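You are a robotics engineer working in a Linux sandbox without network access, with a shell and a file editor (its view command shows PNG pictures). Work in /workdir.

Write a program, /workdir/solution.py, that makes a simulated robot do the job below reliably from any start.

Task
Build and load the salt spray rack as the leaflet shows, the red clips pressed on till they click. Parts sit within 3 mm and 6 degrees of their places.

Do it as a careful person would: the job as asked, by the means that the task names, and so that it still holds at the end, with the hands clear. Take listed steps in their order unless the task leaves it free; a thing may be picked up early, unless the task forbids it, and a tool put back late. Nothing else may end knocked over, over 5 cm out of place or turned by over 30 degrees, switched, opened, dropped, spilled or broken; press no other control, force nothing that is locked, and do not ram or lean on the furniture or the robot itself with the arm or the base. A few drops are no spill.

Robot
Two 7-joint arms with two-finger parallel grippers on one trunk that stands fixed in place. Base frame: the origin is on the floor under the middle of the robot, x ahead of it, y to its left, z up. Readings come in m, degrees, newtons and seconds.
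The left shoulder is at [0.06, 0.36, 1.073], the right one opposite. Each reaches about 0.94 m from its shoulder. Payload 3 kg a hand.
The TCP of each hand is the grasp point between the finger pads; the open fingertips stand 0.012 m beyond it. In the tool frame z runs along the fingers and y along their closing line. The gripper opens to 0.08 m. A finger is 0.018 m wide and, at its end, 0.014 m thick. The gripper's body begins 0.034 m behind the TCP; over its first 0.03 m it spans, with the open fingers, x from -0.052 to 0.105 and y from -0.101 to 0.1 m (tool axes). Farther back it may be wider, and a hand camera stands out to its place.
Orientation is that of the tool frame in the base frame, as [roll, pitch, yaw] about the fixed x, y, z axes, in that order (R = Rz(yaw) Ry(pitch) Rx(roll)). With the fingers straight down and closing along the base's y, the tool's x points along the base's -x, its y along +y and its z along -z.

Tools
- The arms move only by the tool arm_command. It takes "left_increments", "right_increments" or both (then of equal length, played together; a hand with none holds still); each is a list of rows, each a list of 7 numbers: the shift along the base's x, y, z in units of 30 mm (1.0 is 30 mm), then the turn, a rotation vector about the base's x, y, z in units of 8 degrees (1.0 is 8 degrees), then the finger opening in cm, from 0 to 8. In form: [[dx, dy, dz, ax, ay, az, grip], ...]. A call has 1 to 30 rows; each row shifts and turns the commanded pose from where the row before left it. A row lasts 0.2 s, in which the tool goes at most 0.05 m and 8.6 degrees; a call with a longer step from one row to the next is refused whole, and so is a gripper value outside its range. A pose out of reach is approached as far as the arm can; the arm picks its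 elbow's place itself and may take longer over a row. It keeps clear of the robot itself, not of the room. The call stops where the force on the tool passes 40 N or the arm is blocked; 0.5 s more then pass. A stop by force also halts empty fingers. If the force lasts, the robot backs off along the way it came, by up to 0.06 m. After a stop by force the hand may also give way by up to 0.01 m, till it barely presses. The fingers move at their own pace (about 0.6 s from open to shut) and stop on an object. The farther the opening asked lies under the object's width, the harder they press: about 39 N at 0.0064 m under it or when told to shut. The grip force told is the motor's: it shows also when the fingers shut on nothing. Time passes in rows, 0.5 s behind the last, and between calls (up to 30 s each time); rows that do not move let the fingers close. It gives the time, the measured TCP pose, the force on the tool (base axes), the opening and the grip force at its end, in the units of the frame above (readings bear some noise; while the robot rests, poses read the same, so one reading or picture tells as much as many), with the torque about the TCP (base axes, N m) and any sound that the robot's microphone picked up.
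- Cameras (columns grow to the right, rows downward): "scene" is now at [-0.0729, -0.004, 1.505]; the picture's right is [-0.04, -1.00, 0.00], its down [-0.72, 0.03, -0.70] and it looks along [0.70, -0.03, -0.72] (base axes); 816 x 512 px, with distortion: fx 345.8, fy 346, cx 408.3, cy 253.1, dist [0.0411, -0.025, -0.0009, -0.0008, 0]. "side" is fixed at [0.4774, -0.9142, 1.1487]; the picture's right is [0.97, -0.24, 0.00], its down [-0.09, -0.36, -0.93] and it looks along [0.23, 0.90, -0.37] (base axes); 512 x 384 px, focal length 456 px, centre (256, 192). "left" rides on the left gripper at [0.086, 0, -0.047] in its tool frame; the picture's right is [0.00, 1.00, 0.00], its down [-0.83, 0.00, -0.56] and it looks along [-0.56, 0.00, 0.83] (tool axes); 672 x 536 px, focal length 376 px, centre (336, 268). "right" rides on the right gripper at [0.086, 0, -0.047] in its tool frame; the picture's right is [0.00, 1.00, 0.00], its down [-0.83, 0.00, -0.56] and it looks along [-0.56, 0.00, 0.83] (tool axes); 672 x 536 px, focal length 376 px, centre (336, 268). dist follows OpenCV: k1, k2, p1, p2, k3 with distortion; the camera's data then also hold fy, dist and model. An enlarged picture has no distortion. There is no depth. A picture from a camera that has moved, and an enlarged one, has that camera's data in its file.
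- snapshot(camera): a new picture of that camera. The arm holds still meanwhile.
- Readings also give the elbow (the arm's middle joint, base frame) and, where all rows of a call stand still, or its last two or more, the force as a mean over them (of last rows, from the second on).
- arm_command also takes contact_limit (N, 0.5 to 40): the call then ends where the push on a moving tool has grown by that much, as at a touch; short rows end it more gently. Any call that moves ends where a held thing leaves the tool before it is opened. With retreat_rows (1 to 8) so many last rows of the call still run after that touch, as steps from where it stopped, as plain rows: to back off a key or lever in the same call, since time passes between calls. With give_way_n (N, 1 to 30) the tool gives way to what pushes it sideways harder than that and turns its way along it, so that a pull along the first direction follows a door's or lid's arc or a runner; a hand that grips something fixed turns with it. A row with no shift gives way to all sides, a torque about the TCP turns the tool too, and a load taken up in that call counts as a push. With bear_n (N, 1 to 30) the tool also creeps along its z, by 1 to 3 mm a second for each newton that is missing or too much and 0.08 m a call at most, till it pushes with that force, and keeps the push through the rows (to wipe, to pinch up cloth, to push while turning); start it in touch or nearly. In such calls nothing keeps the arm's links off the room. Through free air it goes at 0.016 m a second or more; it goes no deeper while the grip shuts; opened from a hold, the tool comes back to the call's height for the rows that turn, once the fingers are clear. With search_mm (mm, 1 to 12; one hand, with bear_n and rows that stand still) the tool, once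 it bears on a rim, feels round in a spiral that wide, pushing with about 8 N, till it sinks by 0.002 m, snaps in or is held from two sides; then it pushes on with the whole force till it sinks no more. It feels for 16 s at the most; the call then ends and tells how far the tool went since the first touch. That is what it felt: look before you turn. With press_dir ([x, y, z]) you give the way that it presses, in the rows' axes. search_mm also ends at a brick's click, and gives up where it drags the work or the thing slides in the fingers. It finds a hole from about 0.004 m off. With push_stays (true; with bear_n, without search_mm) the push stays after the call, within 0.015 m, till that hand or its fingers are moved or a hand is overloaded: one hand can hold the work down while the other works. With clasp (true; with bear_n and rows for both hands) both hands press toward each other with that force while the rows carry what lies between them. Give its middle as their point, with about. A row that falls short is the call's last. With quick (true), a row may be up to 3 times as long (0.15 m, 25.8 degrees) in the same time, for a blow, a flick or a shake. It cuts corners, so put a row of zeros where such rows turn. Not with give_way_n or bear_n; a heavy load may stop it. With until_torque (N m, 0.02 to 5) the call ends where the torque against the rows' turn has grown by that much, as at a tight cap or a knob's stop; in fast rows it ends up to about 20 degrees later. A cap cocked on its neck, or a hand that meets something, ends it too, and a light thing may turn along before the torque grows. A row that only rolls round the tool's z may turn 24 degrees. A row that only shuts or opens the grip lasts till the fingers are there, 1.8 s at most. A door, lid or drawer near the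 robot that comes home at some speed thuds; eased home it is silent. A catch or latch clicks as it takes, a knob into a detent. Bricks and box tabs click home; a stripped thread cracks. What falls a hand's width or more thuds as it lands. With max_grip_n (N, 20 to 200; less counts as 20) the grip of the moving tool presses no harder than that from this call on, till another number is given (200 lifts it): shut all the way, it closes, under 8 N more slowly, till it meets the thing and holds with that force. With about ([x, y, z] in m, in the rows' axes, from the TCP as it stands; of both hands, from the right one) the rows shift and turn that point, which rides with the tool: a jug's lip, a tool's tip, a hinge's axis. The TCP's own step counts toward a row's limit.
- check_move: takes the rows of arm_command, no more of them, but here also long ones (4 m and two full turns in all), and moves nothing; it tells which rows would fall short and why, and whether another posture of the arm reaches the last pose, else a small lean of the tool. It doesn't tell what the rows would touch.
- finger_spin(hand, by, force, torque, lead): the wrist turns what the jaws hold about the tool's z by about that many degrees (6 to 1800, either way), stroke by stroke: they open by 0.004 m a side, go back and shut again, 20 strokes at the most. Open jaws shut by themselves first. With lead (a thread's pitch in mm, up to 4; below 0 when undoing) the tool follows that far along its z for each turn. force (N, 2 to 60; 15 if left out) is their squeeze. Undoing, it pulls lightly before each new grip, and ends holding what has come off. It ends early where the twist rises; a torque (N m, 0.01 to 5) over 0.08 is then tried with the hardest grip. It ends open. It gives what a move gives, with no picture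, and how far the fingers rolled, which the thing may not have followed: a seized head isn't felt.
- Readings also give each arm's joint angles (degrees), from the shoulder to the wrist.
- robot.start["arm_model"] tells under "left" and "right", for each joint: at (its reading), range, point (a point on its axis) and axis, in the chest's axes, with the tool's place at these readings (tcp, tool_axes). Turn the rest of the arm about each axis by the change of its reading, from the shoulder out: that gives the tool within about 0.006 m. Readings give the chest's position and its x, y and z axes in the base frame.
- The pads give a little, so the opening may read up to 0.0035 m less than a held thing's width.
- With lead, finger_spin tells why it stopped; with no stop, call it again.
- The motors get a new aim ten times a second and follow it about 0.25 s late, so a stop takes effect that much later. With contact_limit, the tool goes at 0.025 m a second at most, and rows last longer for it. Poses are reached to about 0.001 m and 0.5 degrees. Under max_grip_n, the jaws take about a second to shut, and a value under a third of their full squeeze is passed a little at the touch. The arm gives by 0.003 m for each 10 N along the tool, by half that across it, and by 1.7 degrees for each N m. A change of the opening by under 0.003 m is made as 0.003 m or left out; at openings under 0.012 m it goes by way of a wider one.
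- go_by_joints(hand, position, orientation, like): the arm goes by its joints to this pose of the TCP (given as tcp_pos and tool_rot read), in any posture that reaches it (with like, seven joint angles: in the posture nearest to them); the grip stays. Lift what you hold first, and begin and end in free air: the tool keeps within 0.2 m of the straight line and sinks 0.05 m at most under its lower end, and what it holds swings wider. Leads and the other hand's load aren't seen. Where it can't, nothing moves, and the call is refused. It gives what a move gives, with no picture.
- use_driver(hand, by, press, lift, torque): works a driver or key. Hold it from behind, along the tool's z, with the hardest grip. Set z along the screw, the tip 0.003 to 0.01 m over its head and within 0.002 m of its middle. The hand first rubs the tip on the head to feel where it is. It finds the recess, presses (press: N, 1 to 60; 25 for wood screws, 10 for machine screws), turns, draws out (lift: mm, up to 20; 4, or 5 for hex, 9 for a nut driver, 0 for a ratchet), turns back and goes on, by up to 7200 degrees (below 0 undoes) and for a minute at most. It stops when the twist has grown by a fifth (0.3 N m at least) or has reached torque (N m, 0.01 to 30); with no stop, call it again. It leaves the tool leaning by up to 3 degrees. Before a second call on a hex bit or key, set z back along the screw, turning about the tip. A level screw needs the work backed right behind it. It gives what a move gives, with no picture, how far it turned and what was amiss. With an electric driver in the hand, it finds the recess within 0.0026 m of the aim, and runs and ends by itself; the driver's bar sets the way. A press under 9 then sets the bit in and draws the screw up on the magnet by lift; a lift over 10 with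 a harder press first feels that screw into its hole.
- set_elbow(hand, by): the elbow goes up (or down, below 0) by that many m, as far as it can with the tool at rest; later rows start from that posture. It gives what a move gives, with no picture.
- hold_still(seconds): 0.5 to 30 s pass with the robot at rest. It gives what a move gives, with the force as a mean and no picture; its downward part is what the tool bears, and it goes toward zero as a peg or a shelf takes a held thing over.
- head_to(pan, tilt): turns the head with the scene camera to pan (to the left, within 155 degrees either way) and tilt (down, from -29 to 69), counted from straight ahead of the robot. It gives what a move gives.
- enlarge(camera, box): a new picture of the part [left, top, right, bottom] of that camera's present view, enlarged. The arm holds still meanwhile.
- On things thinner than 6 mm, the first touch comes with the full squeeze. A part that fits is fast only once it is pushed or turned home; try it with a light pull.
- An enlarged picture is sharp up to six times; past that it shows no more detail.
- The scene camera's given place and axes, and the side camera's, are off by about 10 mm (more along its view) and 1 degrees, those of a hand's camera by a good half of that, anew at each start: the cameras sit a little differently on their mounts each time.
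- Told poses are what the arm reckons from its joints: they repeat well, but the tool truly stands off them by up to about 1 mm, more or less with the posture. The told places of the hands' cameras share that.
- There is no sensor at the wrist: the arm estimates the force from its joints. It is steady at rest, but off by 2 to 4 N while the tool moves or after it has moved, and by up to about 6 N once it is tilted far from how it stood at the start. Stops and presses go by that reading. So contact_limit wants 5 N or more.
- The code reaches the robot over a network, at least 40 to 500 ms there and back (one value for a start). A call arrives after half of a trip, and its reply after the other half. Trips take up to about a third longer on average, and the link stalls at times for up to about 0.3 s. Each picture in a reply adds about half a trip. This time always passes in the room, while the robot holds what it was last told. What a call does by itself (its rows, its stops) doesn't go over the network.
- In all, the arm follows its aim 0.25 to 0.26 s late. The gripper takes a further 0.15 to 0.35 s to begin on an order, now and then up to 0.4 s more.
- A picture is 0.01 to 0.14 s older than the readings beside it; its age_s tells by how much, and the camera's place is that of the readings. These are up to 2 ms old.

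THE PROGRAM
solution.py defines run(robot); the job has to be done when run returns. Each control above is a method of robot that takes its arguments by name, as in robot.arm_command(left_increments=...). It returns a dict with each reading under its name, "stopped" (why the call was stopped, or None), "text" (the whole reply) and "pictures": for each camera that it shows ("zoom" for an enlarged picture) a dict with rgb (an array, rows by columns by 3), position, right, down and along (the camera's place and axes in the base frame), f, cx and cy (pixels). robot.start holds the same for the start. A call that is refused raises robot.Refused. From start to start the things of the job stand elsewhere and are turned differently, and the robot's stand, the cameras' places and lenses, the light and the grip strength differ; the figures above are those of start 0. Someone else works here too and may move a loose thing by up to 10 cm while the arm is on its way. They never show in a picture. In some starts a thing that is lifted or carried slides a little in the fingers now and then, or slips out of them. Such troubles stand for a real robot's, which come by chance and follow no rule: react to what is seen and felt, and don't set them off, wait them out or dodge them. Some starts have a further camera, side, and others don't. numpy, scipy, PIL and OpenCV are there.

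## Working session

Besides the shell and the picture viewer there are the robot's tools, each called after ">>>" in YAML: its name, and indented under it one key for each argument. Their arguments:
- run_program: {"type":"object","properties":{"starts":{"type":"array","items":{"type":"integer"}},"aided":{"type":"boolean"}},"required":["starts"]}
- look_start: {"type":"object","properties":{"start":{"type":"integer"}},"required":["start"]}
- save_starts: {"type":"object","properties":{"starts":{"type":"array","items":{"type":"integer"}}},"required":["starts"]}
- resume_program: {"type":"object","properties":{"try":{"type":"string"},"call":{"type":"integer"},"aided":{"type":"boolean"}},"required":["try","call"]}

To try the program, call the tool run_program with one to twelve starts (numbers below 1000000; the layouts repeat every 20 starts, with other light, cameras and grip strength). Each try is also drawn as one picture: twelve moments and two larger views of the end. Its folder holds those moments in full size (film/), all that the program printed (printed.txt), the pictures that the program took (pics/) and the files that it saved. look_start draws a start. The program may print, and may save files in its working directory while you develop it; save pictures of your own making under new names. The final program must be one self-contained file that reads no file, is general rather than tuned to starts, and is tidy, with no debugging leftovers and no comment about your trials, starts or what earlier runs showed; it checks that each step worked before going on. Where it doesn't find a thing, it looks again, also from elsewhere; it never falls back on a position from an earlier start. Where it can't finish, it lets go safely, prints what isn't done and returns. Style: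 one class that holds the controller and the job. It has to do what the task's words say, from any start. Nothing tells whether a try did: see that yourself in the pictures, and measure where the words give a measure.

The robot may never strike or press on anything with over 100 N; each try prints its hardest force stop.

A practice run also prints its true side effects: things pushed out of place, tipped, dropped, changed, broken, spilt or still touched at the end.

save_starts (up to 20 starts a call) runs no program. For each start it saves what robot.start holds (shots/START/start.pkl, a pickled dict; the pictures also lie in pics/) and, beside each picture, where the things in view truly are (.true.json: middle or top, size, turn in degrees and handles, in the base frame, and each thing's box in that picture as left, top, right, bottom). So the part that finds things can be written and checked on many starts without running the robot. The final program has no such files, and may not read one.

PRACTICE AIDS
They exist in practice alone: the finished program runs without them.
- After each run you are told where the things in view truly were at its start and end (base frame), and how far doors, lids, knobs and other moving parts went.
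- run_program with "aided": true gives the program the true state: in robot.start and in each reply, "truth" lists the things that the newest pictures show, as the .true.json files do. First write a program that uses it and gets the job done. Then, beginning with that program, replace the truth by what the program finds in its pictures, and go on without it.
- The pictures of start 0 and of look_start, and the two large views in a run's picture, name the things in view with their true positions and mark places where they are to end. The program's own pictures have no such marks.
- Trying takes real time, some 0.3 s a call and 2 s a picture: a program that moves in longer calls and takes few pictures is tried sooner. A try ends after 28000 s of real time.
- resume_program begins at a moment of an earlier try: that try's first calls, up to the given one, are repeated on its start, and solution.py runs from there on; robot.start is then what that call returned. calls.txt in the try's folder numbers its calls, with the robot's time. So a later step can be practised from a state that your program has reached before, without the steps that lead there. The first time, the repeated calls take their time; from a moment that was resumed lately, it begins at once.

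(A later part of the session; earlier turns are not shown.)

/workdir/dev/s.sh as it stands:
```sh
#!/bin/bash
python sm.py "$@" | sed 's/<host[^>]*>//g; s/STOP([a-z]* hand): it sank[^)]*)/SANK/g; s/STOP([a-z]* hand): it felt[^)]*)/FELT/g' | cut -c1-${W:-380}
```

```bash
cd /workdir/dev; grep -n "CHECKPOINT 97" -A75 ../runs/021_start79/log.txt | cut -c1-230 | head -90; cat ov4.py
```

```text
140:CHECKPOINT 97
141-TAKE left bar cost 13.5 lean 5 give 18 lift 0.0 open 38 at [0.827 0.35  0.759]
142-  #98 247s arm_c l n=18  pos [0.8269, 0.3491, 0.7921] F [-0.4, -0.1, 0.3] op 0.0383 gf 0.0 j [-4, 67, 10, 52, -9, 66, -83] |   
143-  #99 look l off [-0.2 -0.3  0.6] [-0.1  0.   0. ]
144-   confirm bar share 0.94 moved [-0.  -0.7  0.3] [-0.7  2.4  0.1]
145-  #100 250s arm_c l n=9 {'contact_limit': 7} pos [0.8283, 0.349, 0.7585] F [-0.2, -0.6, 0.3] op 0.0383 gf 0.1 j [-3, 76, 9, 40, -9, 72, -83] |   
146-  #101 251s arm_c l n=1 {'max_grip_n': 200} pos [0.8283, 0.349, 0.7588] F [-0.9, 0.2, 0.8] op 0.027 gf 42.8 j [-3, 76, 9, 40, -9, 72, -83] |   
147-  #102 254s arm_c l n=10  pos [0.8275, 0.35, 0.8085] F [0.2, 0.9, -1.5] op 0.027 gf 42.9 j [-4, 69, 10, 46, -9, 73, -83] |   
148-  #103 look l off [-0.4 -0.3  0.5] [-0.1  0.   0. ]
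149-   held bar share 0.86 moved [0.1 0.  0.5] [ 0.3 -0.5 -0.3]
150-PUT  seat cost 0.0 lean 1 give 0 lift 0.0 open 34 at [0.742 0.05  0.831]
151-  #104 258s arm_c l n=16  pos [0.7428, 0.0492, 0.8543] F [-1.0, 0.2, -1.2] op 0.027 gf 42.6 j [15, 52, 14, 72, -12, 58, -60] |   
152-  #105 look l off [-0.3 -0.2  0.4] [-0. -0.  0.]
153-   held bar share 0.83 moved [0.  0.  0.2] [0.2 0.  0. ]
154-   base base share 0.88 moved [ 0.  -0.3 -0. ] [ 0.  0. -0.]
155-   host cheek share 0.69 moved [0.5 0.1 0.1] [-0.   0.1 -0.1]
156-   host cheek share 0.58 moved [ 0.  -0.3  0.1] [0. 0. 0.]
157-  #106 260s arm_c l n=5  pos [0.7429, 0.0499, 0.8462] F [-1.2, 1.0, -0.7] op 0.027 gf 43.2 j [15, 53, 13, 72, -12, 56, -59] |   
158-  #107 262s arm_c l n=8 {'contact_limit': 10} pos [0.7433, 0.0495, 0.8381] F [-1.2, 1.1, 0.4] op 0.027 gf 42.7 j [15, 54, 13, 72, -12, 56, -60] | stopped in row 8 (left hand): the force on the tool changed by as much as was as
159-   inserted short 7.8 miss [-0.3  0.4 -7.8] [0.1 0.2 0. ]
160-  #108 264s arm_c l n=5 {'contact_limit': 10} pos [0.7436, 0.049, 0.8381] F [-1.1, 0.3, 0.2] op 0.027 gf 42.9 j [15, 54, 13, 72, -12, 56, -60] | stopped in row 5 (left hand): the force on the tool changed by as much as was ask
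161-   inserted short 7.8 miss [-0.3  0.5 -7.8] [0.1 0.3 0. ]
162-  #109 266s arm_c l n=5  pos [0.7433, 0.0511, 0.8404] F [0.1, -0.1, -1.4] op 0.027 gf 43.2 j [15, 53, 13, 72, -12, 56, -60] |   
163-  #110 267s arm_c l n=6 {'contact_limit': 10} pos [0.7434, 0.0508, 0.8379] F [1.4, 0.0, 0.6] op 0.027 gf 43.4 j [15, 54, 13, 72, -12, 56, -60] | stopped in row 6 (left hand): the force on the tool changed by as much as was ask
164-   inserted short 7.6 miss [-0.4  0.3 -7.6] [0.1 0.2 0. ]
165-  #111 269s arm_c l n=5 {'contact_limit': 10} pos [0.7437, 0.0505, 0.8379] F [0.3, -0.1, 0.6] op 0.027 gf 42.9 j [15, 54, 13, 72, -12, 56, -60] | stopped in row 4 (left hand): the force on the tool changed by as much as was as
166-   inserted short 7.6 miss [-0.3  0.3 -7.6] [0.1 0.2 0. ]
167-  #112 271s arm_c l n=5  pos [0.7429, 0.0493, 0.8409] F [0.0, 0.2, -1.3] op 0.027 gf 43.5 j [15, 54, 14, 72, -12, 56, -60] |   
168-  #113 272s arm_c l n=6 {'contact_limit': 10} pos [0.7434, 0.0478, 0.838] F [0.1, 0.3, -0.1] op 0.027 gf 42.9 j [15, 54, 13, 72, -12, 56, -60] | stopped in row 6 (left hand): the force on the tool changed by as much as was ask
169-   inserted short 7.7 miss [-0.4  0.9 -7.7] [0.  0.1 0. ]
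170-  #114 274s arm_c l n=5 {'contact_limit': 10} pos [0.7436, 0.0473, 0.8381] F [-0.2, 0.1, 0.0] op 0.027 gf 43.1 j [15, 54, 13, 72, -12, 56, -60] | stopped in row 5 (left hand): the force on the tool changed by as much as was as
171-   inserted short 7.8 miss [-0.2  0.5 -7.8] [0.  0.1 0. ]
172-  #115 276s arm_c l n=5  pos [0.7431, 0.0523, 0.8406] F [-1.0, 0.5, -1.3] op 0.027 gf 42.6 j [15, 53, 13, 73, -12, 56, -60] |   
173-  #116 278s arm_c l n=6 {'contact_limit': 10} pos [0.7436, 0.051, 0.8379] F [-0.9, 0.7, -0.2] op 0.027 gf 42.8 j [15, 54, 13, 72, -12, 55, -60] | stopped in row 6 (left hand): the force on the tool changed by as much as was as
174-   inserted short 7.6 miss [-0.6  1.3 -7.6] [0.  0.3 0. ]
175-  #117 279s arm_c l n=5 {'contact_limit': 10} pos [0.7437, 0.051, 0.8379] F [-1.3, 1.1, 0.7] op 0.027 gf 43.3 j [15, 54, 13, 72, -12, 55, -60] | stopped in row 4 (left hand): the force on the tool changed by as much as was ask
176-   inserted short 7.6 miss [-0.1 -0.  -7.6] [0.  0.3 0.1]
177-  #118 281s arm_c l n=5  pos [0.7428, 0.0478, 0.8405] F [-0.4, 1.1, -0.8] op 0.027 gf 42.4 j [15, 54, 14, 72, -12, 56, -60] |   
178-  #119 283s arm_c l n=6 {'contact_limit': 10} pos [0.7436, 0.047, 0.8379] F [-1.5, 0.0, 0.1] op 0.027 gf 42.5 j [15, 54, 13, 72, -12, 56, -60] | stopped in row 6 (left hand): the force on the tool changed by as much as was ask
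179-   inserted short 7.6 miss [-0.6  0.5 -7.6] [0.1 0.1 0. ]
180-  #120 284s arm_c l n=5 {'contact_limit': 10} pos [0.7437, 0.0469, 0.8379] F [-1.0, -0.2, 0.1] op 0.027 gf 43.1 j [15, 54, 13, 72, -12, 56, -60] | stopped in row 5 (left hand): the force on the tool changed by as much as was a
181-   inserted short 7.6 miss [-0.1  0.1 -7.6] [0.1 0.1 0. ]
182-  #121 286s arm_c l n=5  pos [0.7445, 0.0502, 0.8408] F [-1.3, 0.0, -0.9] op 0.027 gf 43.5 j [15, 54, 13, 72, -12, 56, -60] |   
183-  #122 288s arm_c l n=6 {'contact_limit': 10} pos [0.7439, 0.0494, 0.8379] F [-2.3, 0.6, 0.8] op 0.027 gf 42.6 j [15, 54, 13, 72, -12, 56, -60] | stopped in row 5 (left hand): the force on the tool changed by as much as was as
184-   inserted short 7.6 miss [ 0.6  0.5 -7.6] [0.1 0.1 0.1]
185-  #123 289s arm_c l n=5 {'contact_limit': 10} pos [0.7439, 0.0494, 0.8379] F [-2.6, 0.6, -0.2] op 0.027 gf 43.0 j [15, 54, 13, 72, -12, 56, -60] | stopped in row 4 (left hand): the force on the tool changed by as much as was a
186-   inserted short 7.6 miss [-0.  -0.  -7.6] [0.1 0.1 0.1]
187-  #124 291s arm_c l n=5  pos [0.7423, 0.0505, 0.8409] F [0.6, 0.2, -0.9] op 0.027 gf 42.6 j [15, 53, 13, 72, -12, 56, -59] |   
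188-  #125 293s arm_c l n=6 {'contact_limit': 10} pos [0.7432, 0.0497, 0.8378] F [-0.3, 0.6, -0.1] op 0.027 gf 43.0 j [15, 54, 13, 72, -12, 56, -60] | stopped in row 6 (left hand): the force on the tool changed by as much as was a
189-   inserted short 7.5 miss [-1.7  0.2 -7.5] [0.  0.2 0.2]
190-  #126 294s arm_c l n=4 {'contact_limit': 10} pos [0.7435, 0.0495, 0.8377] F [-0.9, 1.2, 0.4] op 0.027 gf 42.8 j [15, 54, 13, 72, -12, 55, -60] | stopped in row 4 (left hand): the force on the tool changed by as much as was as
191-   inserted short 7.4 miss [-0.3  0.2 -7.4] [0.  0.4 0.1]
192-  #127 296s arm_c l n=6  pos [0.7435, 0.0494, 0.8595] F [0.0, -0.1, -1.0] op 0.027 gf 43.4 j [15, 52, 14, 73, -12, 57, -60] |   
193-SETBACK #127 the bar did not go in
194-  #128 298s arm_c l n=5  pos [0.7432, 0.0493, 0.8893] F [-0.4, -1.0, -2.2] op 0.027 gf 42.5 j [15, 49, 14, 73, -12, 60, -60] |   
195-PUT  seat cost 9.0 lean 1 give 0 lift 0.0 open 34 at [0.743 0.05  0.831]
196-  #129 300s arm_c l n=7  pos [0.7433, 0.05, 0.8545] F [-0.4, 0.1, -0.9] op 0.027 gf 43.2 j [15, 52, 14, 72, -12, 57, -60] |   
197-  #130 look l off [-0.4  0.1  0.3] [-0.1 -0.   0. ]
198-   held bar share 0.84 moved [ 0.  -0.   0.2] [-0.1  0.1  0.1]
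199-   base base share 0.89 moved [-0.3 -0.1 -0.2] [-0.  -0.   0.1]
200-   host cheek share 0.70 moved [-0.3 -0.   0.1] [ 0.  -0.1 -0. ]
201-   host cheek share 0.65 moved [ 0.1 -0.2  0.1] [0. 0. 0.]
202-  #131 302s arm_c l n=6  pos [0.7428, 0.0492, 0.8458] F [-1.0, 0.4, -0.1] op 0.027 gf 42.8 j [15, 53, 14, 72, -12, 57, -60] |   
203-  #132 304s arm_c l n=8 {'contact_limit': 10} pos [0.7437, 0.0492, 0.8378] F [-0.7, 1.0, 0.8] op 0.027 gf 43.1 j [15, 54, 13, 72, -13, 56, -60] | stopped in row 8 (left hand): the force on the tool changed by as much as was as
204-   inserted short 7.8 miss [-1.1  0.3 -7.8] [0.1 0.3 0.1]
205-  #133 306s arm_c l n=5 {'contact_limit': 10} pos [0.7437, 0.0489, 0.8378] F [-0.7, 0.6, 0.8] op 0.027 gf 42.7 j [15, 54, 13, 72, -13, 56, -60] | stopped in row 5 (left hand): the force on the tool changed by as much as was as
206-   inserted short 7.8 miss [-0.   0.3 -7.8] [0.1 0.2 0.1]
207-  #134 308s arm_c l n=5  pos [0.7427, 0.0508, 0.8404] F [-0.4, -0.2, -1.5] op 0.027 gf 43.8 j [15, 53, 14, 73, -12, 56, -60] |   
208-  #135 310s arm_c l n=6 {'contact_limit': 10} pos [0.7432, 0.0503, 0.8376] F [-0.1, 0.2, -0.1] op 0.027 gf 42.6 j [15, 53, 13, 73, -13, 55, -60] | stopped in row 6 (left hand): the force on the tool changed by as much as was a
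209-   inserted short 7.6 miss [-0.6  0.4 -7.6] [0.1 0.4 0. ]
210-  #136 311s arm_c l n=5 {'contact_limit': 10} pos [0.7437, 0.0497, 0.8377] F [-0.9, 0.7, 0.9] op 0.027 gf 43.0 j [15, 54, 13, 73, -13, 55, -60] | stopped in row 4 (left hand): the force on the tool changed by as much as was as
211-   inserted short 7.7 miss [-0.5  0.6 -7.7] [0.1 0.5 0.1]
212-  #137 313s arm_c l n=5  pos [0.7422, 0.049, 0.8396] F [-0.1, 0.2, -0.3] op 0.027 gf 42.7 j [15, 54, 14, 72, -12, 57, -60] |   
213-  #138 315s arm_c l n=5 {'contact_limit': 10} pos [0.7437, 0.0485, 0.8377] F [-0.9, 0.4, -1.1] op 0.027 gf 43.3 j [15, 54, 13, 72, -13, 56, -59] | stopped in row 5 (left hand): the force on the tool changed by as much as was a
214-   inserted short 7.7 miss [-1.1 -0.2 -7.7] [-0.2  0.2  0. ]
215-  #139 316s arm_c l n=5 {'contact_limit': 10} pos [0.7439, 0.0481, 0.8377] F [-0.7, 0.7, -0.7] op 0.027 gf 42.9 j [15, 54, 13, 72, -13, 56, -59] | stopped in row 4 (left hand): the force on the tool changed by as much as was a
from ov import *
ims=[]
for a in sys.argv[1:]:
    r,n=a.split(':'); v,d,things,fits=getview(rundir(r),int(n))
    im=draw(S,v,[(t.shape,t.pose) for t in things]); cv2.putText(im,a,(5,20),0,0.7,(0,255,255),2); ims.append(im)
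tile(ims,3 if len(ims)>4 else 2,'/workdir/tmp/a.png',0.75 if len(ims)>4 else 1)
```

```bash
cd /workdir/dev; sed -n 216,262p ../runs/021_start79/log.txt | cut -c1-200 | grep -v "arm_c" ; ls ../runs/021_start79/v1[0-9][0-9].png | tr '\n' ' '; OMP_NUM_THREADS=1 python ov4.py 021_start79:105 021_start79:130 021_start79:99 021_start79:103
```

```text
   inserted short 7.7 miss [-0.2  0.4 -7.7] [-0.2  0.2  0. ]
   inserted short 7.5 miss [-0.5  0.8 -7.5] [0.1 0.2 0.1]
   inserted short 7.5 miss [-0.6  0.7 -7.5] [0.1 0.3 0.1]
   inserted short 7.8 miss [-0.5 -0.  -7.8] [0.1 0.4 0.1]
   inserted short 7.8 miss [-0.1 -0.  -7.8] [0.1 0.4 0. ]
   inserted short 7.6 miss [ 0.5  0.3 -7.6] [0.1 0.  0.1]
   inserted short 7.6 miss [-0.   0.5 -7.6] [-0.1  0.2  0. ]
   inserted short 7.3 miss [-1.8 -0.1 -7.3] [0.  0.1 0. ]
   inserted short 7.2 miss [ 0.1  0.2 -7.2] [0.  0.5 0.1]
SETBACK #152 the bar did not go in
PUT  park cost 13.6 lean 1 give 0 lift 1.1 open 34 at [0.724 0.53  0.753]
  #155 look l off [-0.2  0.1  0.4] [-0.   0.   0.1]
   held bar share 0.91 moved [ 0.2  0.2 -0.2] [-1.3  0.7  0. ]
CHECKPOINT 158
TAKE left bar cost 2.9 lean 0 give 0 lift 0.6 open 34 at [0.685 0.552 0.753]
  #160 look l off [-0.4  0.1  0. ] [-0.1  0.   0. ]
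   confirm bar share 0.96 moved [-0.8 -1.3  1.3] [ 0.  -0.3  0.2]
  #164 look l off [-0.1 -0.1  0.9] [-0.1  0.   0. ]
   held bar share 0.93 moved [-0.1 -0.   0.4] [ 0.4 -0.3 -0.2]
PUT  seat cost 0.1 lean 1 give 0 lift 0.0 open 34 at [0.742 0.095 0.831]
DROPPED bar [0.76  0.25  0.864] op 0.0
../runs/021_start79/v103.png ../runs/021_start79/v105.png ../runs/021_start79/v130.png ../runs/021_start79/v155.png ../runs/021_start79/v160.png ../runs/021_start79/v164.png ../runs/021_start79/v171.png ../runs/021_start79/v173.png ../runs/021_start79/v175.png ../runs/021_start79/v177.png ../runs/021_start79/v181.png ../runs/021_start79/v183.png ../runs/021_start79/v189.png ../runs/021_start79/v192.png ../runs/021_start79/v196.png ../runs/021_start79/v199.png 
```

View /workdir/tmp/a.png

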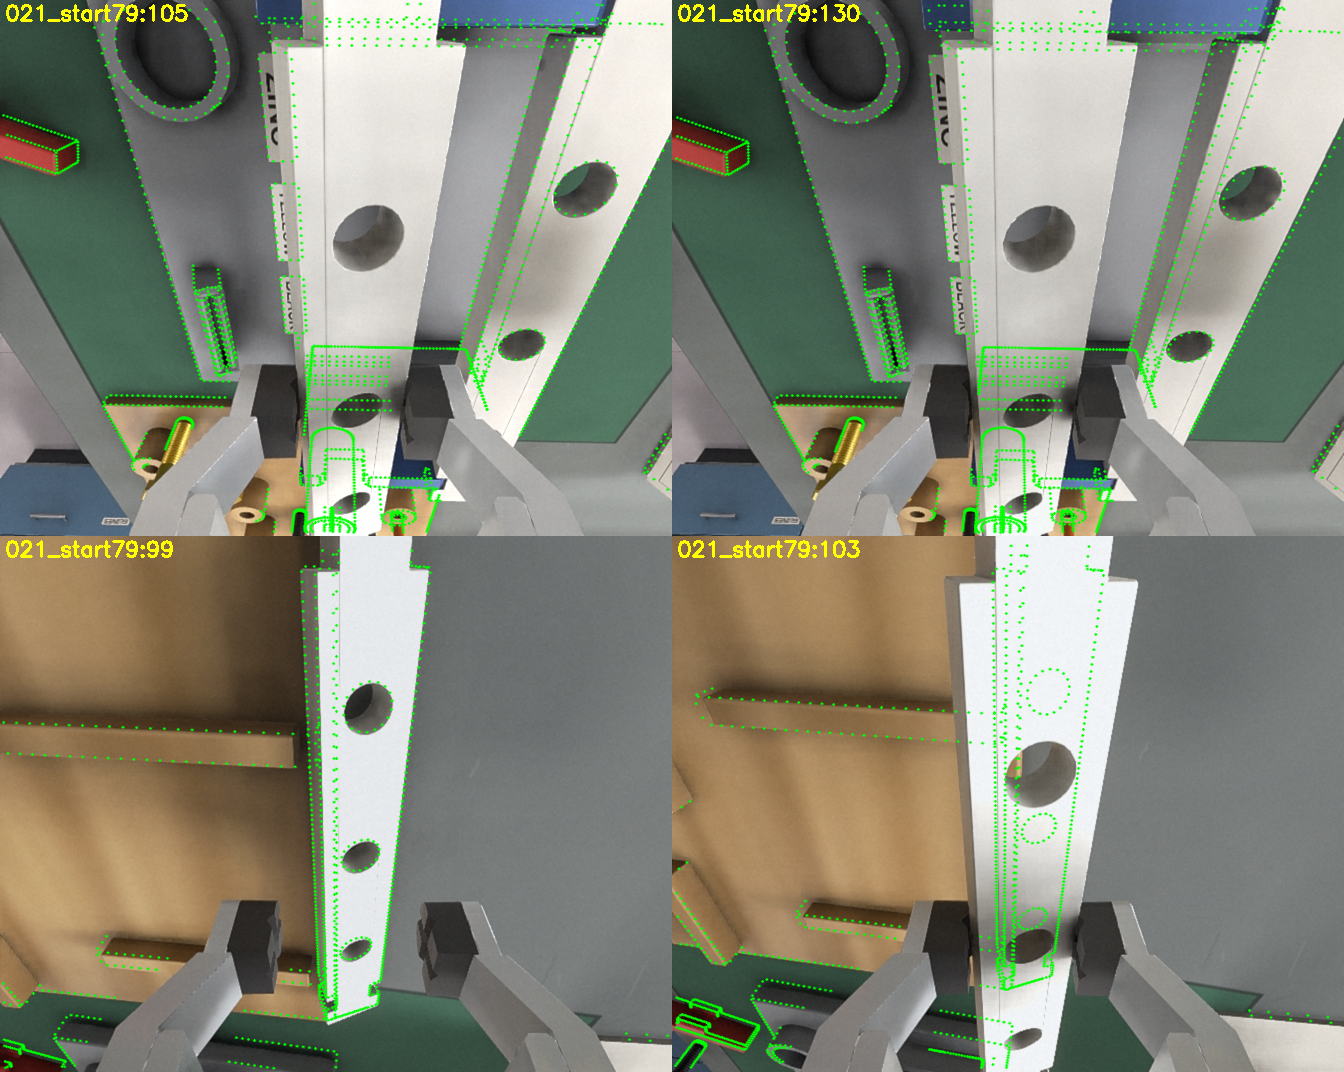

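```bash
cd /workdir/dev; for r in ../runs/01[6-9]* ../runs/02*; do awk -v r=$(basename $r) '/^TAKE .* bar/{t=$9; f=1} f&&/max_grip_n/{match($0,/op [0-9.]+ gf [0-9.]+/); printf "%s g%s %s; ", (p==r?"":"\n" r), t, substr($0,RSTART,RLENGTH); p=r; f=0}' $r/log.txt; done; echo; cat ../src/c_vision.py
```

```text
016_start24 g[-4 op 0.0256 gf 36.2;  g[0 op 0.0253 gf 36.6; 
016_start27 g[0 op 0.0252 gf 38.8;  g[4 op 0.0256 gf 39.6; 
016_start30 g[0 op 0.0256 gf 36.0;  g[0 op 0.0252 gf 35.9; 
016_start35 g[0 op 0.0253 gf 38.8;  g[-4 op 0.0253 gf 38.9; 
017_start20 g[0 op 0.0255 gf 30.0;  g[0 op 0.0255 gf 30.1; 
017_start22 g[0 op 0.0252 gf 49.8; 
017_start31 g[0 op 0.0253 gf 37.9;  g[ op 0.0255 gf 38.1; 
017_start32 g[0 op 0.0252 gf 38.3;  g[8 op 0.0255 gf 37.7; 
018_start41 g[0 op 0.0252 gf 42.6;  g[-8 op 0.0252 gf 43.0;  g[0 op 0.0252 gf 42.7; 
018_start43 g[-4 op 0.0253 gf 36.3;  g[0 op 0.0253 gf 36.2;  g[8 op 0.026 gf 36.3; 
018_start56 g[0 op 0.0252 gf 33.5;  g[-12 op 0.0304 gf 19.8;  g[-12 op 0.0265 gf 34.4;  g[0 op 0.0252 gf 34.2; 
018_start58 g[0 op 0.0253 gf 33.4;  g[0 op 0.0253 gf 34.3;  g[-12 op 0.0 gf 0.0;  g[ op 0.0 gf 26.6; 
019_start61 g[0 op 0.0255 gf 39.4;  g[8 op 0.0255 gf 39.2;  g[0 op 0.0255 gf 39.2; 
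019_start73 g[0 op 0.0253 gf 31.1;  g[-4 op 0.0256 gf 17.8;  g[-4 op 0.0255 gf 31.0; 
019_start74 g[0 op 0.0253 gf 36.7;  g[ op 0.0 gf 28.4;  g[ op 0.0 gf 1.3; 
019_start76 g[0 op 0.0252 gf 36.2; 
019_start78 g[0 op 0.0252 gf 50.3;  g[0 op 0.0252 gf 49.8;  g[-8 op 0.0252 gf 50.2; 
020_start74 g-4 op 0.0253 gf 35.8;  g-8 op 0.0255 gf 35.8; 
021_start65 g0 op 0.0256 gf 29.5;  g0 op 0.0256 gf 29.3; 
021_start66 g0 op 0.0253 gf 33.4;  g0 op 0.0253 gf 33.4;  g0 op 0.0255 gf 33.3; 
021_start77 g0 op 0.0252 gf 42.8;  g4 op 0.0256 gf 41.3;  g0 op 0.0252 gf 42.1; 
021_start79 g0 op 0.0252 gf 42.7;  g18 op 0.027 gf 42.8;  g0 op 0.0252 gf 42.9;  g0 op 0.0252 gf 43.3; 


# ---------------------------------------------------------------------------------------------
# Pictures: fitting the edges of a shape
# ---------------------------------------------------------------------------------------------

def make_view(picture, lens):
    """A picture with its camera's pose and the strength of its edges in every direction."""
    axes = np.array([picture["right"], picture["down"], picture["along"]]).T
    told = pose(picture["position"], Rotation.from_matrix(axes).as_matrix())
    rgb = cv2.GaussianBlur(picture["rgb"].astype(np.float32), (0, 0), 1.0)
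    light = np.log(rgb + 40)
    gx, gy = (cv2.Sobel(light, cv2.CV_32F, *d, scale=1 / 8) for d in ((1, 0), (0, 1)))
    slant = np.dstack([(gx * gx - gy * gy).sum(2), 2 * (gx * gy).sum(2)])
    noise = np.sqrt(np.percentile(norm(slant[::3, ::3]), 40))
    return Record(rgb=rgb.round().astype(np.uint8), slant=slant, faint=max(0.008, 3 * noise), fingers=[],
                  told=told, lens=lens, sway=Record(pose=np.eye(4)), camera=told @ lens.pose, f=picture["f"],
                  centre=np.array([picture["cx"], picture["cy"]]) - 0.5, size=np.array(rgb.shape[1::-1]))


def project(view, points):
    """Pixels and depths of points."""
    local = (points - view.camera[:3, 3]) @ view.camera[:3, :3]
    depth = np.maximum(local[..., 2], 0.01)
    return local[..., :2] / depth[..., None] * view.f + view.centre, depth


def in_frame(view, pixels, border=3):
    return ((pixels > border) & (pixels < view.size - 1 - border)).all(-1)


def sample(image, pixels):
    """Values of an image at a two-dimensional array of pixels; zero outside."""
    return cv2.remap(image, pixels.astype(np.float32), None, cv2.INTER_LINEAR)


def pick(image, pixels):
    """Values of an image at any array of pixels; zero outside."""
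    flat = pixels.reshape(-1, 2)
    values = sample(image, np.resize(flat, (len(flat) // 2000 + 1, 2000, 2)))
    return values.reshape(-1, *image.shape[2:])[:len(flat)].reshape(pixels.shape[:-1] + image.shape[2:])


def seen_edges(view, form, where, others=()):
    """The points on the edges of a shape that a view shows, with their normals in the picture."""
    edges, eye = form.edges, view.camera[:3, 3]
    sight = unit(carry(inverse(where), eye) - edges.at)
    c1, c2 = (sight * edges.n1).sum(1), (sight * edges.n2).sum(1)
    rim = c1 * c2 < 0
    keep = np.flatnonzero((rim | edges.sharp & (np.maximum(c1, c2) > 0.15))
                          & (np.abs((sight * edges.along).sum(1)) < 0.95))
    points = carry(where, edges.at[keep])
    show = in_frame(view, project(view, points)[0])
    show &= ~hidden(points, eye, [Record(shape=form, pose=where)], -0.03 * MM)
    show &= ~hidden(points, eye, others, 0.3 * MM) & ~hidden(points, eye, view.fingers, 1.2 * MM)
    keep, points = keep[show], points[show]
    pixels, depth = project(view, points)
    along = unit(project(view, points + 0.1 * MM * edges.along[keep] @ where[:3, :3].T)[0] - pixels)
    return Record(at=edges.at[keep], pixels=pixels, normal=along[:, ::-1] * (1, -1),
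                  scale=view.f / depth, rim=rim[keep])


def find_edges(view, seen, reach):
    """For each point, the strongest edges across it within reach: offsets in pixels, and trust."""
    span = int(np.clip(reach * seen.scale.mean(), 4, 90))
    steps = np.arange(-span, span + 1)
    nx, ny = seen.normal.T[:, :, None]
    line = seen.pixels[:, None] + steps[:, None] * seen.normal[:, None]
    side = (seen.normal[:, ::-1] * (1, -1))[:, None]
    slant = np.mean([sample(view.slant, line + k * side) for k in (-2, 0, 2)], 0)
    power = np.sqrt(np.maximum(slant[..., 0] * (nx * nx - ny * ny) + slant[..., 1] * 2 * nx * ny, 0))
    before, here, after = power[:, :-2], power[:, 1:-1], power[:, 2:]
    peaks = np.where((here >= before) & (here > after) & (here > view.faint), here, 0)
    best = np.argsort(-peaks, 1)[:, :5]
    before, here, after, peaks = (np.take_along_axis(a, best, 1) for a in (before, here, after, peaks))
    offsets = steps[1:-1][best] + (after - before) / np.maximum(4 * here - 2 * before - 2 * after, 1e-9)
    return np.where(peaks > 0, offsets, 1e3), peaks / (peaks + 4 * view.faint)


def edge_terms(view, seen, found, where, blur):
    """Residuals of a shape's edge points, their weights, and how they follow a shift of the points."""
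    offsets, trust = found
    points = carry(where, seen.at)
    pixels, depth = project(view, points)
    misses = offsets - ((pixels - seen.pixels) * seen.normal).sum(1)[:, None]
    sigma = np.maximum(blur * seen.scale, 0.8)
    votes = trust * np.exp(-0.5 * (misses / sigma[:, None]) ** 2)
    best = votes.argmax(1)[:, None]
    miss, vote = (np.take_along_axis(a, best, 1)[:, 0] for a in (misses, votes))
    pull = np.c_[seen.normal * view.f, -((pixels - view.centre) * seen.normal).sum(1)] / depth[:, None]
    return points, miss, vote / (votes.sum(1) + 0.15) / sigma ** 2, pull @ view.camera[:3, :3].T


def fit(views, form, start, reach, others=(), slack=None, about=None):
    """The pose near start at which a shape's edges best meet those of the views.

    slack holds the expected errors of start, as a shift and a turn in the frame about, or in its
    own. Returns the pose and the share of the visible edges that the pictures confirm."""
    slack = np.repeat([2 * reach, 0.3], 3) if slack is None else np.asarray(slack)
    about, lever = start if about is None else about, np.eye(6)
    lever[:3, 3:] = np.cross(np.eye(3), start[:3, 3] - about[:3, 3])
    hold = np.kron(np.eye(2), about[:3, :3].T) @ lever / slack[:, None]
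    where = start
    while True:
        looks = [(v, seen_edges(v, form, where, others)) for v in views]
        looks = [(v, s, find_edges(v, s, reach)) for v, s in looks if len(s.at) > 5]
        if not looks:
            return start, 0.0
        for blur in reach * np.array([0.6, 0.5, 0.4, 0.3, 0.25]):
            matrix, vector = hold.T @ hold, hold.T @ hold @ between(where, start)
            for view, seen, found in looks:
                points, miss, weight, pull = edge_terms(view, seen, found, where, blur)
                slope = np.c_[pull, np.cross(points - where[:3, 3], pull)]
                weight = weight * min(1, 40 / len(weight))
                matrix += slope.T @ (slope * weight[:, None])
                vector += slope.T @ (miss * weight)
            where = nudged(where, np.linalg.solve(matrix, vector))
        if reach < 1.5 * MM:
            return where, support(views, form, where, others)
        reach *= 0.55


def support(views, form, where, others=()):
    """The share of a shape's visible edges that have an edge of the picture right beside them."""
    hits, count = 0, 0
    for view in views:
        seen = seen_edges(view, form, where, others)
        if len(seen.at) > 5:
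            offsets, _ = find_edges(view, seen, 1.5 * MM)
            weight = np.where(seen.rim, 1, 0.4)
            hits += weight @ (np.abs(offsets).min(1) < np.maximum(0.7 * MM * seen.scale, 1.2))
            count += weight.sum()
    return hits / (count + 10)


def adjust(views, things, reaches, pad_views=()):
    """Moves some level things, the cameras on their mounts and each single view a little,
    till the things' edges meet those of the views and the pads' edges those of the pad views."""
    pads = Record(shape=OPEN_PADS, pose=np.eye(4))
    pairs = [(v, t, [o for o in things if o is not t]) for v, t in product(views, things)
             if norm(v.told[:3, 3] - t.pose[:3, 3]) < 0.6] + [(v, pads, []) for v in pad_views]
    unknowns = {id(t): (t, t.pose, (0.05, 0.05, 0.01, 1e-4, 1e-4, 0.3)) for t in things}
    for view in views:
        unknowns[id(view.lens)] = view.lens, np.eye(4), np.repeat([6 * MM, 0.7 * DEG], 3)
        unknowns[id(view.sway)] = view.sway, np.eye(4), np.repeat([0.6 * MM, 0.1 * DEG], 3)
    slots = {key: 6 * i + np.arange(6) for i, key in enumerate(unknowns)}
    hold = np.concatenate([slack for _, _, slack in unknowns.values()]) ** -2
    for reach in np.array(reaches) * MM:
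        looks = [(v, t, seen_edges(v, t.shape, t.pose, others)) for v, t, others in pairs]
        looks = [(v, t, s, find_edges(v, s, reach)) for v, t, s in looks if len(s.at) > 5]
        for blur in reach * np.array([0.6, 0.45, 0.35, 0.25]):
            matrix = np.diag(hold)
            vector = hold * np.concatenate([between(u.pose, start) for u, start, _ in unknowns.values()])
            for view, thing, seen, found in looks:
                points, miss, weight, pull = edge_terms(view, seen, found, thing.pose, blur / (4 if thing is pads else 1))
                by_thing = np.c_[pull, np.cross(points - thing.pose[:3, 3], pull)]
                by_camera = -np.c_[pull @ view.told[:3, :3], np.cross(points - view.camera[:3, 3], pull) @ view.told[:3, :3]]
                moved = [(u, s) for u, s in ((thing, by_thing), (view.lens, by_camera), (view.sway, by_camera)) if id(u) in slots]
                columns, slope = np.concatenate([slots[id(u)] for u, _ in moved]), np.hstack([s for _, s in moved])
                weight = weight * min(1, 40 / len(weight))
                matrix[np.ix_(columns, columns)] += slope.T @ (slope * weight[:, None])
                vector[columns] += slope.T @ (miss * weight)
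            for (unknown, _, _), step in zip(unknowns.values(), np.linalg.solve(matrix, vector).reshape(-1, 6)):
                unknown.pose = nudged(unknown.pose, step)
            for view in [*views, *pad_views]:
                view.camera = view.told @ view.lens.pose @ view.sway.pose


def pad_view(views):
    """What one camera's views with the fingers wide open have in common, in the tool's frame.
    Shifts the camera on its mount to where the pads fit it best."""
    lens = views[0].lens
    view = Record(**{**vars(views[0]), "slant": np.median([v.slant for v in views], 0), "fingers": [],
                     "told": CAMERA, "camera": CAMERA @ lens.pose, "sway": Record(pose=np.eye(4))})
    seen = seen_edges(view, OPEN_PADS, np.eye(4))
    shifts = np.mgrid[-5:5:0.4, -3:3:0.3, -6:6:0.4].reshape(3, -1).T * MM
    nx, ny = seen.normal[::2].T
    slant = pick(view.slant, project(view, seen.at[::2] - shifts[:, None])[0])
    power = np.sqrt(np.maximum(slant[..., 0] * (nx * nx - ny * ny) + slant[..., 1] * 2 * nx * ny, 0))
    lens.pose = pose(shifts[(power / (power + 0.05)).mean(1).argmax()] @ CAMERA[:3, :3]) @ lens.pose
    for each in [view, *views]:
        each.camera = each.told @ lens.pose @ each.sway.pose
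    return view
```

```bash
cd /workdir/dev; W=330 ./s.sh 021_start77 | tail -12; W=330 ./s.sh 021_start65 | tail -32
```

```text
#126 l clip c1.1 l25 (0.677,0.338) | seat l25  snap(Fz 3.3)
#156 l clip c3.9 l50 (0.64,0.13) <confirm 0.49 2.3mm 0deg> SETBACK #160 the clip is not where it was
#181 l zinc bolt c2.7 l20 (0.602,-0.185) <confirm 0.93 2.4mm 1deg> | seat l21
#194 l yellow bolt c2.3 l15 (0.61,-0.07) | seat l15 DROPPED yellow bolt [ 0.61  -0.072  0.864] op 0.0 SETBACK #204 test drop
#205 <recheck black bolt share 0.57> l yellow bolt c2.4 l16 (0.714,-0.09) | seat l16
#230 r black bolt c9.5 l35 (0.8,-0.134) | seat l36 <base 0.83 2.5mm 0deg>
#246 l zinc bolt c3.9 l30 (0.693,-0.225) <confirm 0.93 2.3mm 2deg> | seat l31 <base 0.79 2.3mm 0deg>
#262 l yellow bolt c2.0 l0 (0.609,-0.069) <confirm 0.89 2.3mm 1deg> | seat l1
#275 r black bolt c7.5 l25 (0.919,-0.245) SETBACK #280 the fingers met something beside the black bolt
#281 r black bolt c10.3 l40 (0.919,-0.242) | seat l40 <base 0.82 2.3mm 0deg>
#300 r panel c0.8 l29 (0.784,-0.228) | seat l8 THUD DROPPED panel [ 0.804 -0.063  0.919] op 0.0 SETBACK #310 test drop
#311 STUCK no panel can be found and taken seated 12 of 15, calls 320, sim 744 s, real 957 s
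== 021_start65
 survey done, missing []
#37 r collector c8.0 l33 (0.73,-0.105) | park l20 (0.696,-0.421) DROPPED collector [ 0.757 -0.209  0.868] op 0.0 SETBACK #47 test drop
#48 l cheek c0.8 l20 (0.624,0.341) | seat l18 DROPPED cheek [0.785 0.051 0.881] op 0.0 SETBACK #66 test drop
#67 l cheek c0.0 l4 (0.764,0.158) | seat l1 DROPPED cheek [0.766 0.126 0.869] op 0.0 SETBACK #83 test drop
#84 r cheek c15.1 l40 (0.712,0.052) | seat l60 THUD DROPPED cheek [ 0.735 -0.005  0.879] op 0.0 SETBACK #102 test drop
#103 r cheek c12.7 l29 (0.725,0.035) SETBACK #113 the fingers met something beside the cheek
#114 r cheek c21.7 l29 (0.725,0.035) SETBACK #124 the fingers met something beside the cheek
#172 l bar c1.0 l13 (0.825,0.249) | seat l20 
#186 l bar c0.0 l0 (0.736,0.259) | seat l0  
#199 l clip c19.6 l40 (0.544,-0.018) | park l51 (0.673,0.466) DROPPED clip [0.736 0.388 0.883] op 0.0 SETBACK #209 test drop
#243 l clip c23.4 l30 (0.715,0.427) <confirm 0.91 3.6mm 1deg> | park l59 (0.659,0.468)
#270 r zinc bolt c4.4 l20 (0.691,-0.345) <confirm 0.88 0.7mm 7deg> LEFT@[0.6906, -0.3442, 0.8223] SETBACK #278 the zinc bolt did not come up
#279 r zinc bolt c4.6 l20 (0.691,-0.346) <confirm 0.90 0.7mm 3deg> LEFT@[0.69, -0.3449, 0.843] SETBACK #290 the zinc bolt did not come up
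#291 r zinc bolt c4.6 l20 (0.859,-0.34) | seat l20 DROPPED zinc bolt [ 0.841 -0.235  0.864] op 0.0 SETBACK #308 test drop
#342 r black bolt c2.1 l5 (0.709,-0.213) | seat l5 <held 0.87 3.2mm 1deg>
#355 r zinc bolt c3.6 l5 (0.841,-0.236) LEFT@[0.8423, -0.235, 0.8284] SETBACK #360 the zinc bolt did not come up
#393 r black bolt c3.7 l30 (0.893,-0.208) <held 0.78 7.4mm 0deg> | seat l31 DROPPED black bolt [ 0.877 -0.191  0.872] op 0.0 SETBACK #403 test drop
#404 DRAG r black bolt cost 11 [ 0.88  -0.193  0.769] [-24. -54.   0.] l28
#432 r black bolt c13.1 l46 (0.668,-0.484) <held 0.87 5.1mm 1deg> | seat l40 short 15.8 short 15.7 short 15.7 SETBACK #445 the black bolt did not go in | seat l40 short 15.8 short 15.8 short 15.7 SETBACK #453 the black bolt did not go in | seat l40 short 16.1 short 16.1 short 16.0 SETBACK #461 the black bolt did not go in | seat
#479 r panel c0.3 l19 (0.734,-0.328) | seat l1 DROPPED panel [ 0.734 -0.328  0.871] op 0.0 SETBACK #489 test drop
#510 r collector c18.5 l0 (0.755,-0.176) | park l0 (0.726,-0.256) DROPPED collector [ 0.742 -0.214  0.828] op 0.0 SETBACK #520 test drop
#538 r collector c5.0 l40 (0.693,-0.459) | seat l53 DROPPED collector [ 0.757 -0.098  0.911] op 0.0 SETBACK #548 test drop
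#549 l collector c2.7 l46 (0.928,0.455) <confirm 0.05 0.9mm 0deg> SETBACK #612 the collector is not where it was
#613 DRAG l collector cost 9 [0.953 0.462 0.88 ] [-110. -106.    0.] l48
#632 STUCK no collector can be found and taken seated 13 of 15, calls 640, sim 1587 s, real 2214 s
```

```bash
cd /workdir/dev; ls ../runs/021_start77/v31*.png ../runs/021_start77/v32*.png; tail -22 ../runs/021_start77/log.txt | cut -c1-170 | grep -v arm_c; OMP_NUM_THREADS=1 python ov4.py 021_start77:313 021_start77:315 021_start77:317 
```

```text
../runs/021_start77/v31.png
../runs/021_start77/v313.png
../runs/021_start77/v315.png
../runs/021_start77/v317.png
PUT  seat cost 0.1 lean 8 give 0 lift 0.0 open 58 at [0.742 0.046 0.816]
DROPPED panel [ 0.804 -0.063  0.919] op 0.0
SETBACK #310 test drop
CHECKPOINT 311
  #313 look r off [-0.3  0.7  0. ] [-0.1 -0.1  0.1]
  #315 look r off [-0.3  0.7 -0.1] [-0.1 -0.1  0. ]
  #317 look r off [-0.1  0.7  0. ] [-0. -0.  0.]
   recheck specimen board share 0.82 moved [ 0.3 -0.1 -0.2] [ 0.  -0.1 -0. ]
   recheck frame board share 0.66 moved [-0.3 -0.1  0. ] [0.1 0.  0.2]
STUCK no panel can be found and taken
seated 12 of 15, calls 320, sim 744 s, real 957 sls: cannot access '../runs/021_start77/v32*.png': No such file or directory
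```

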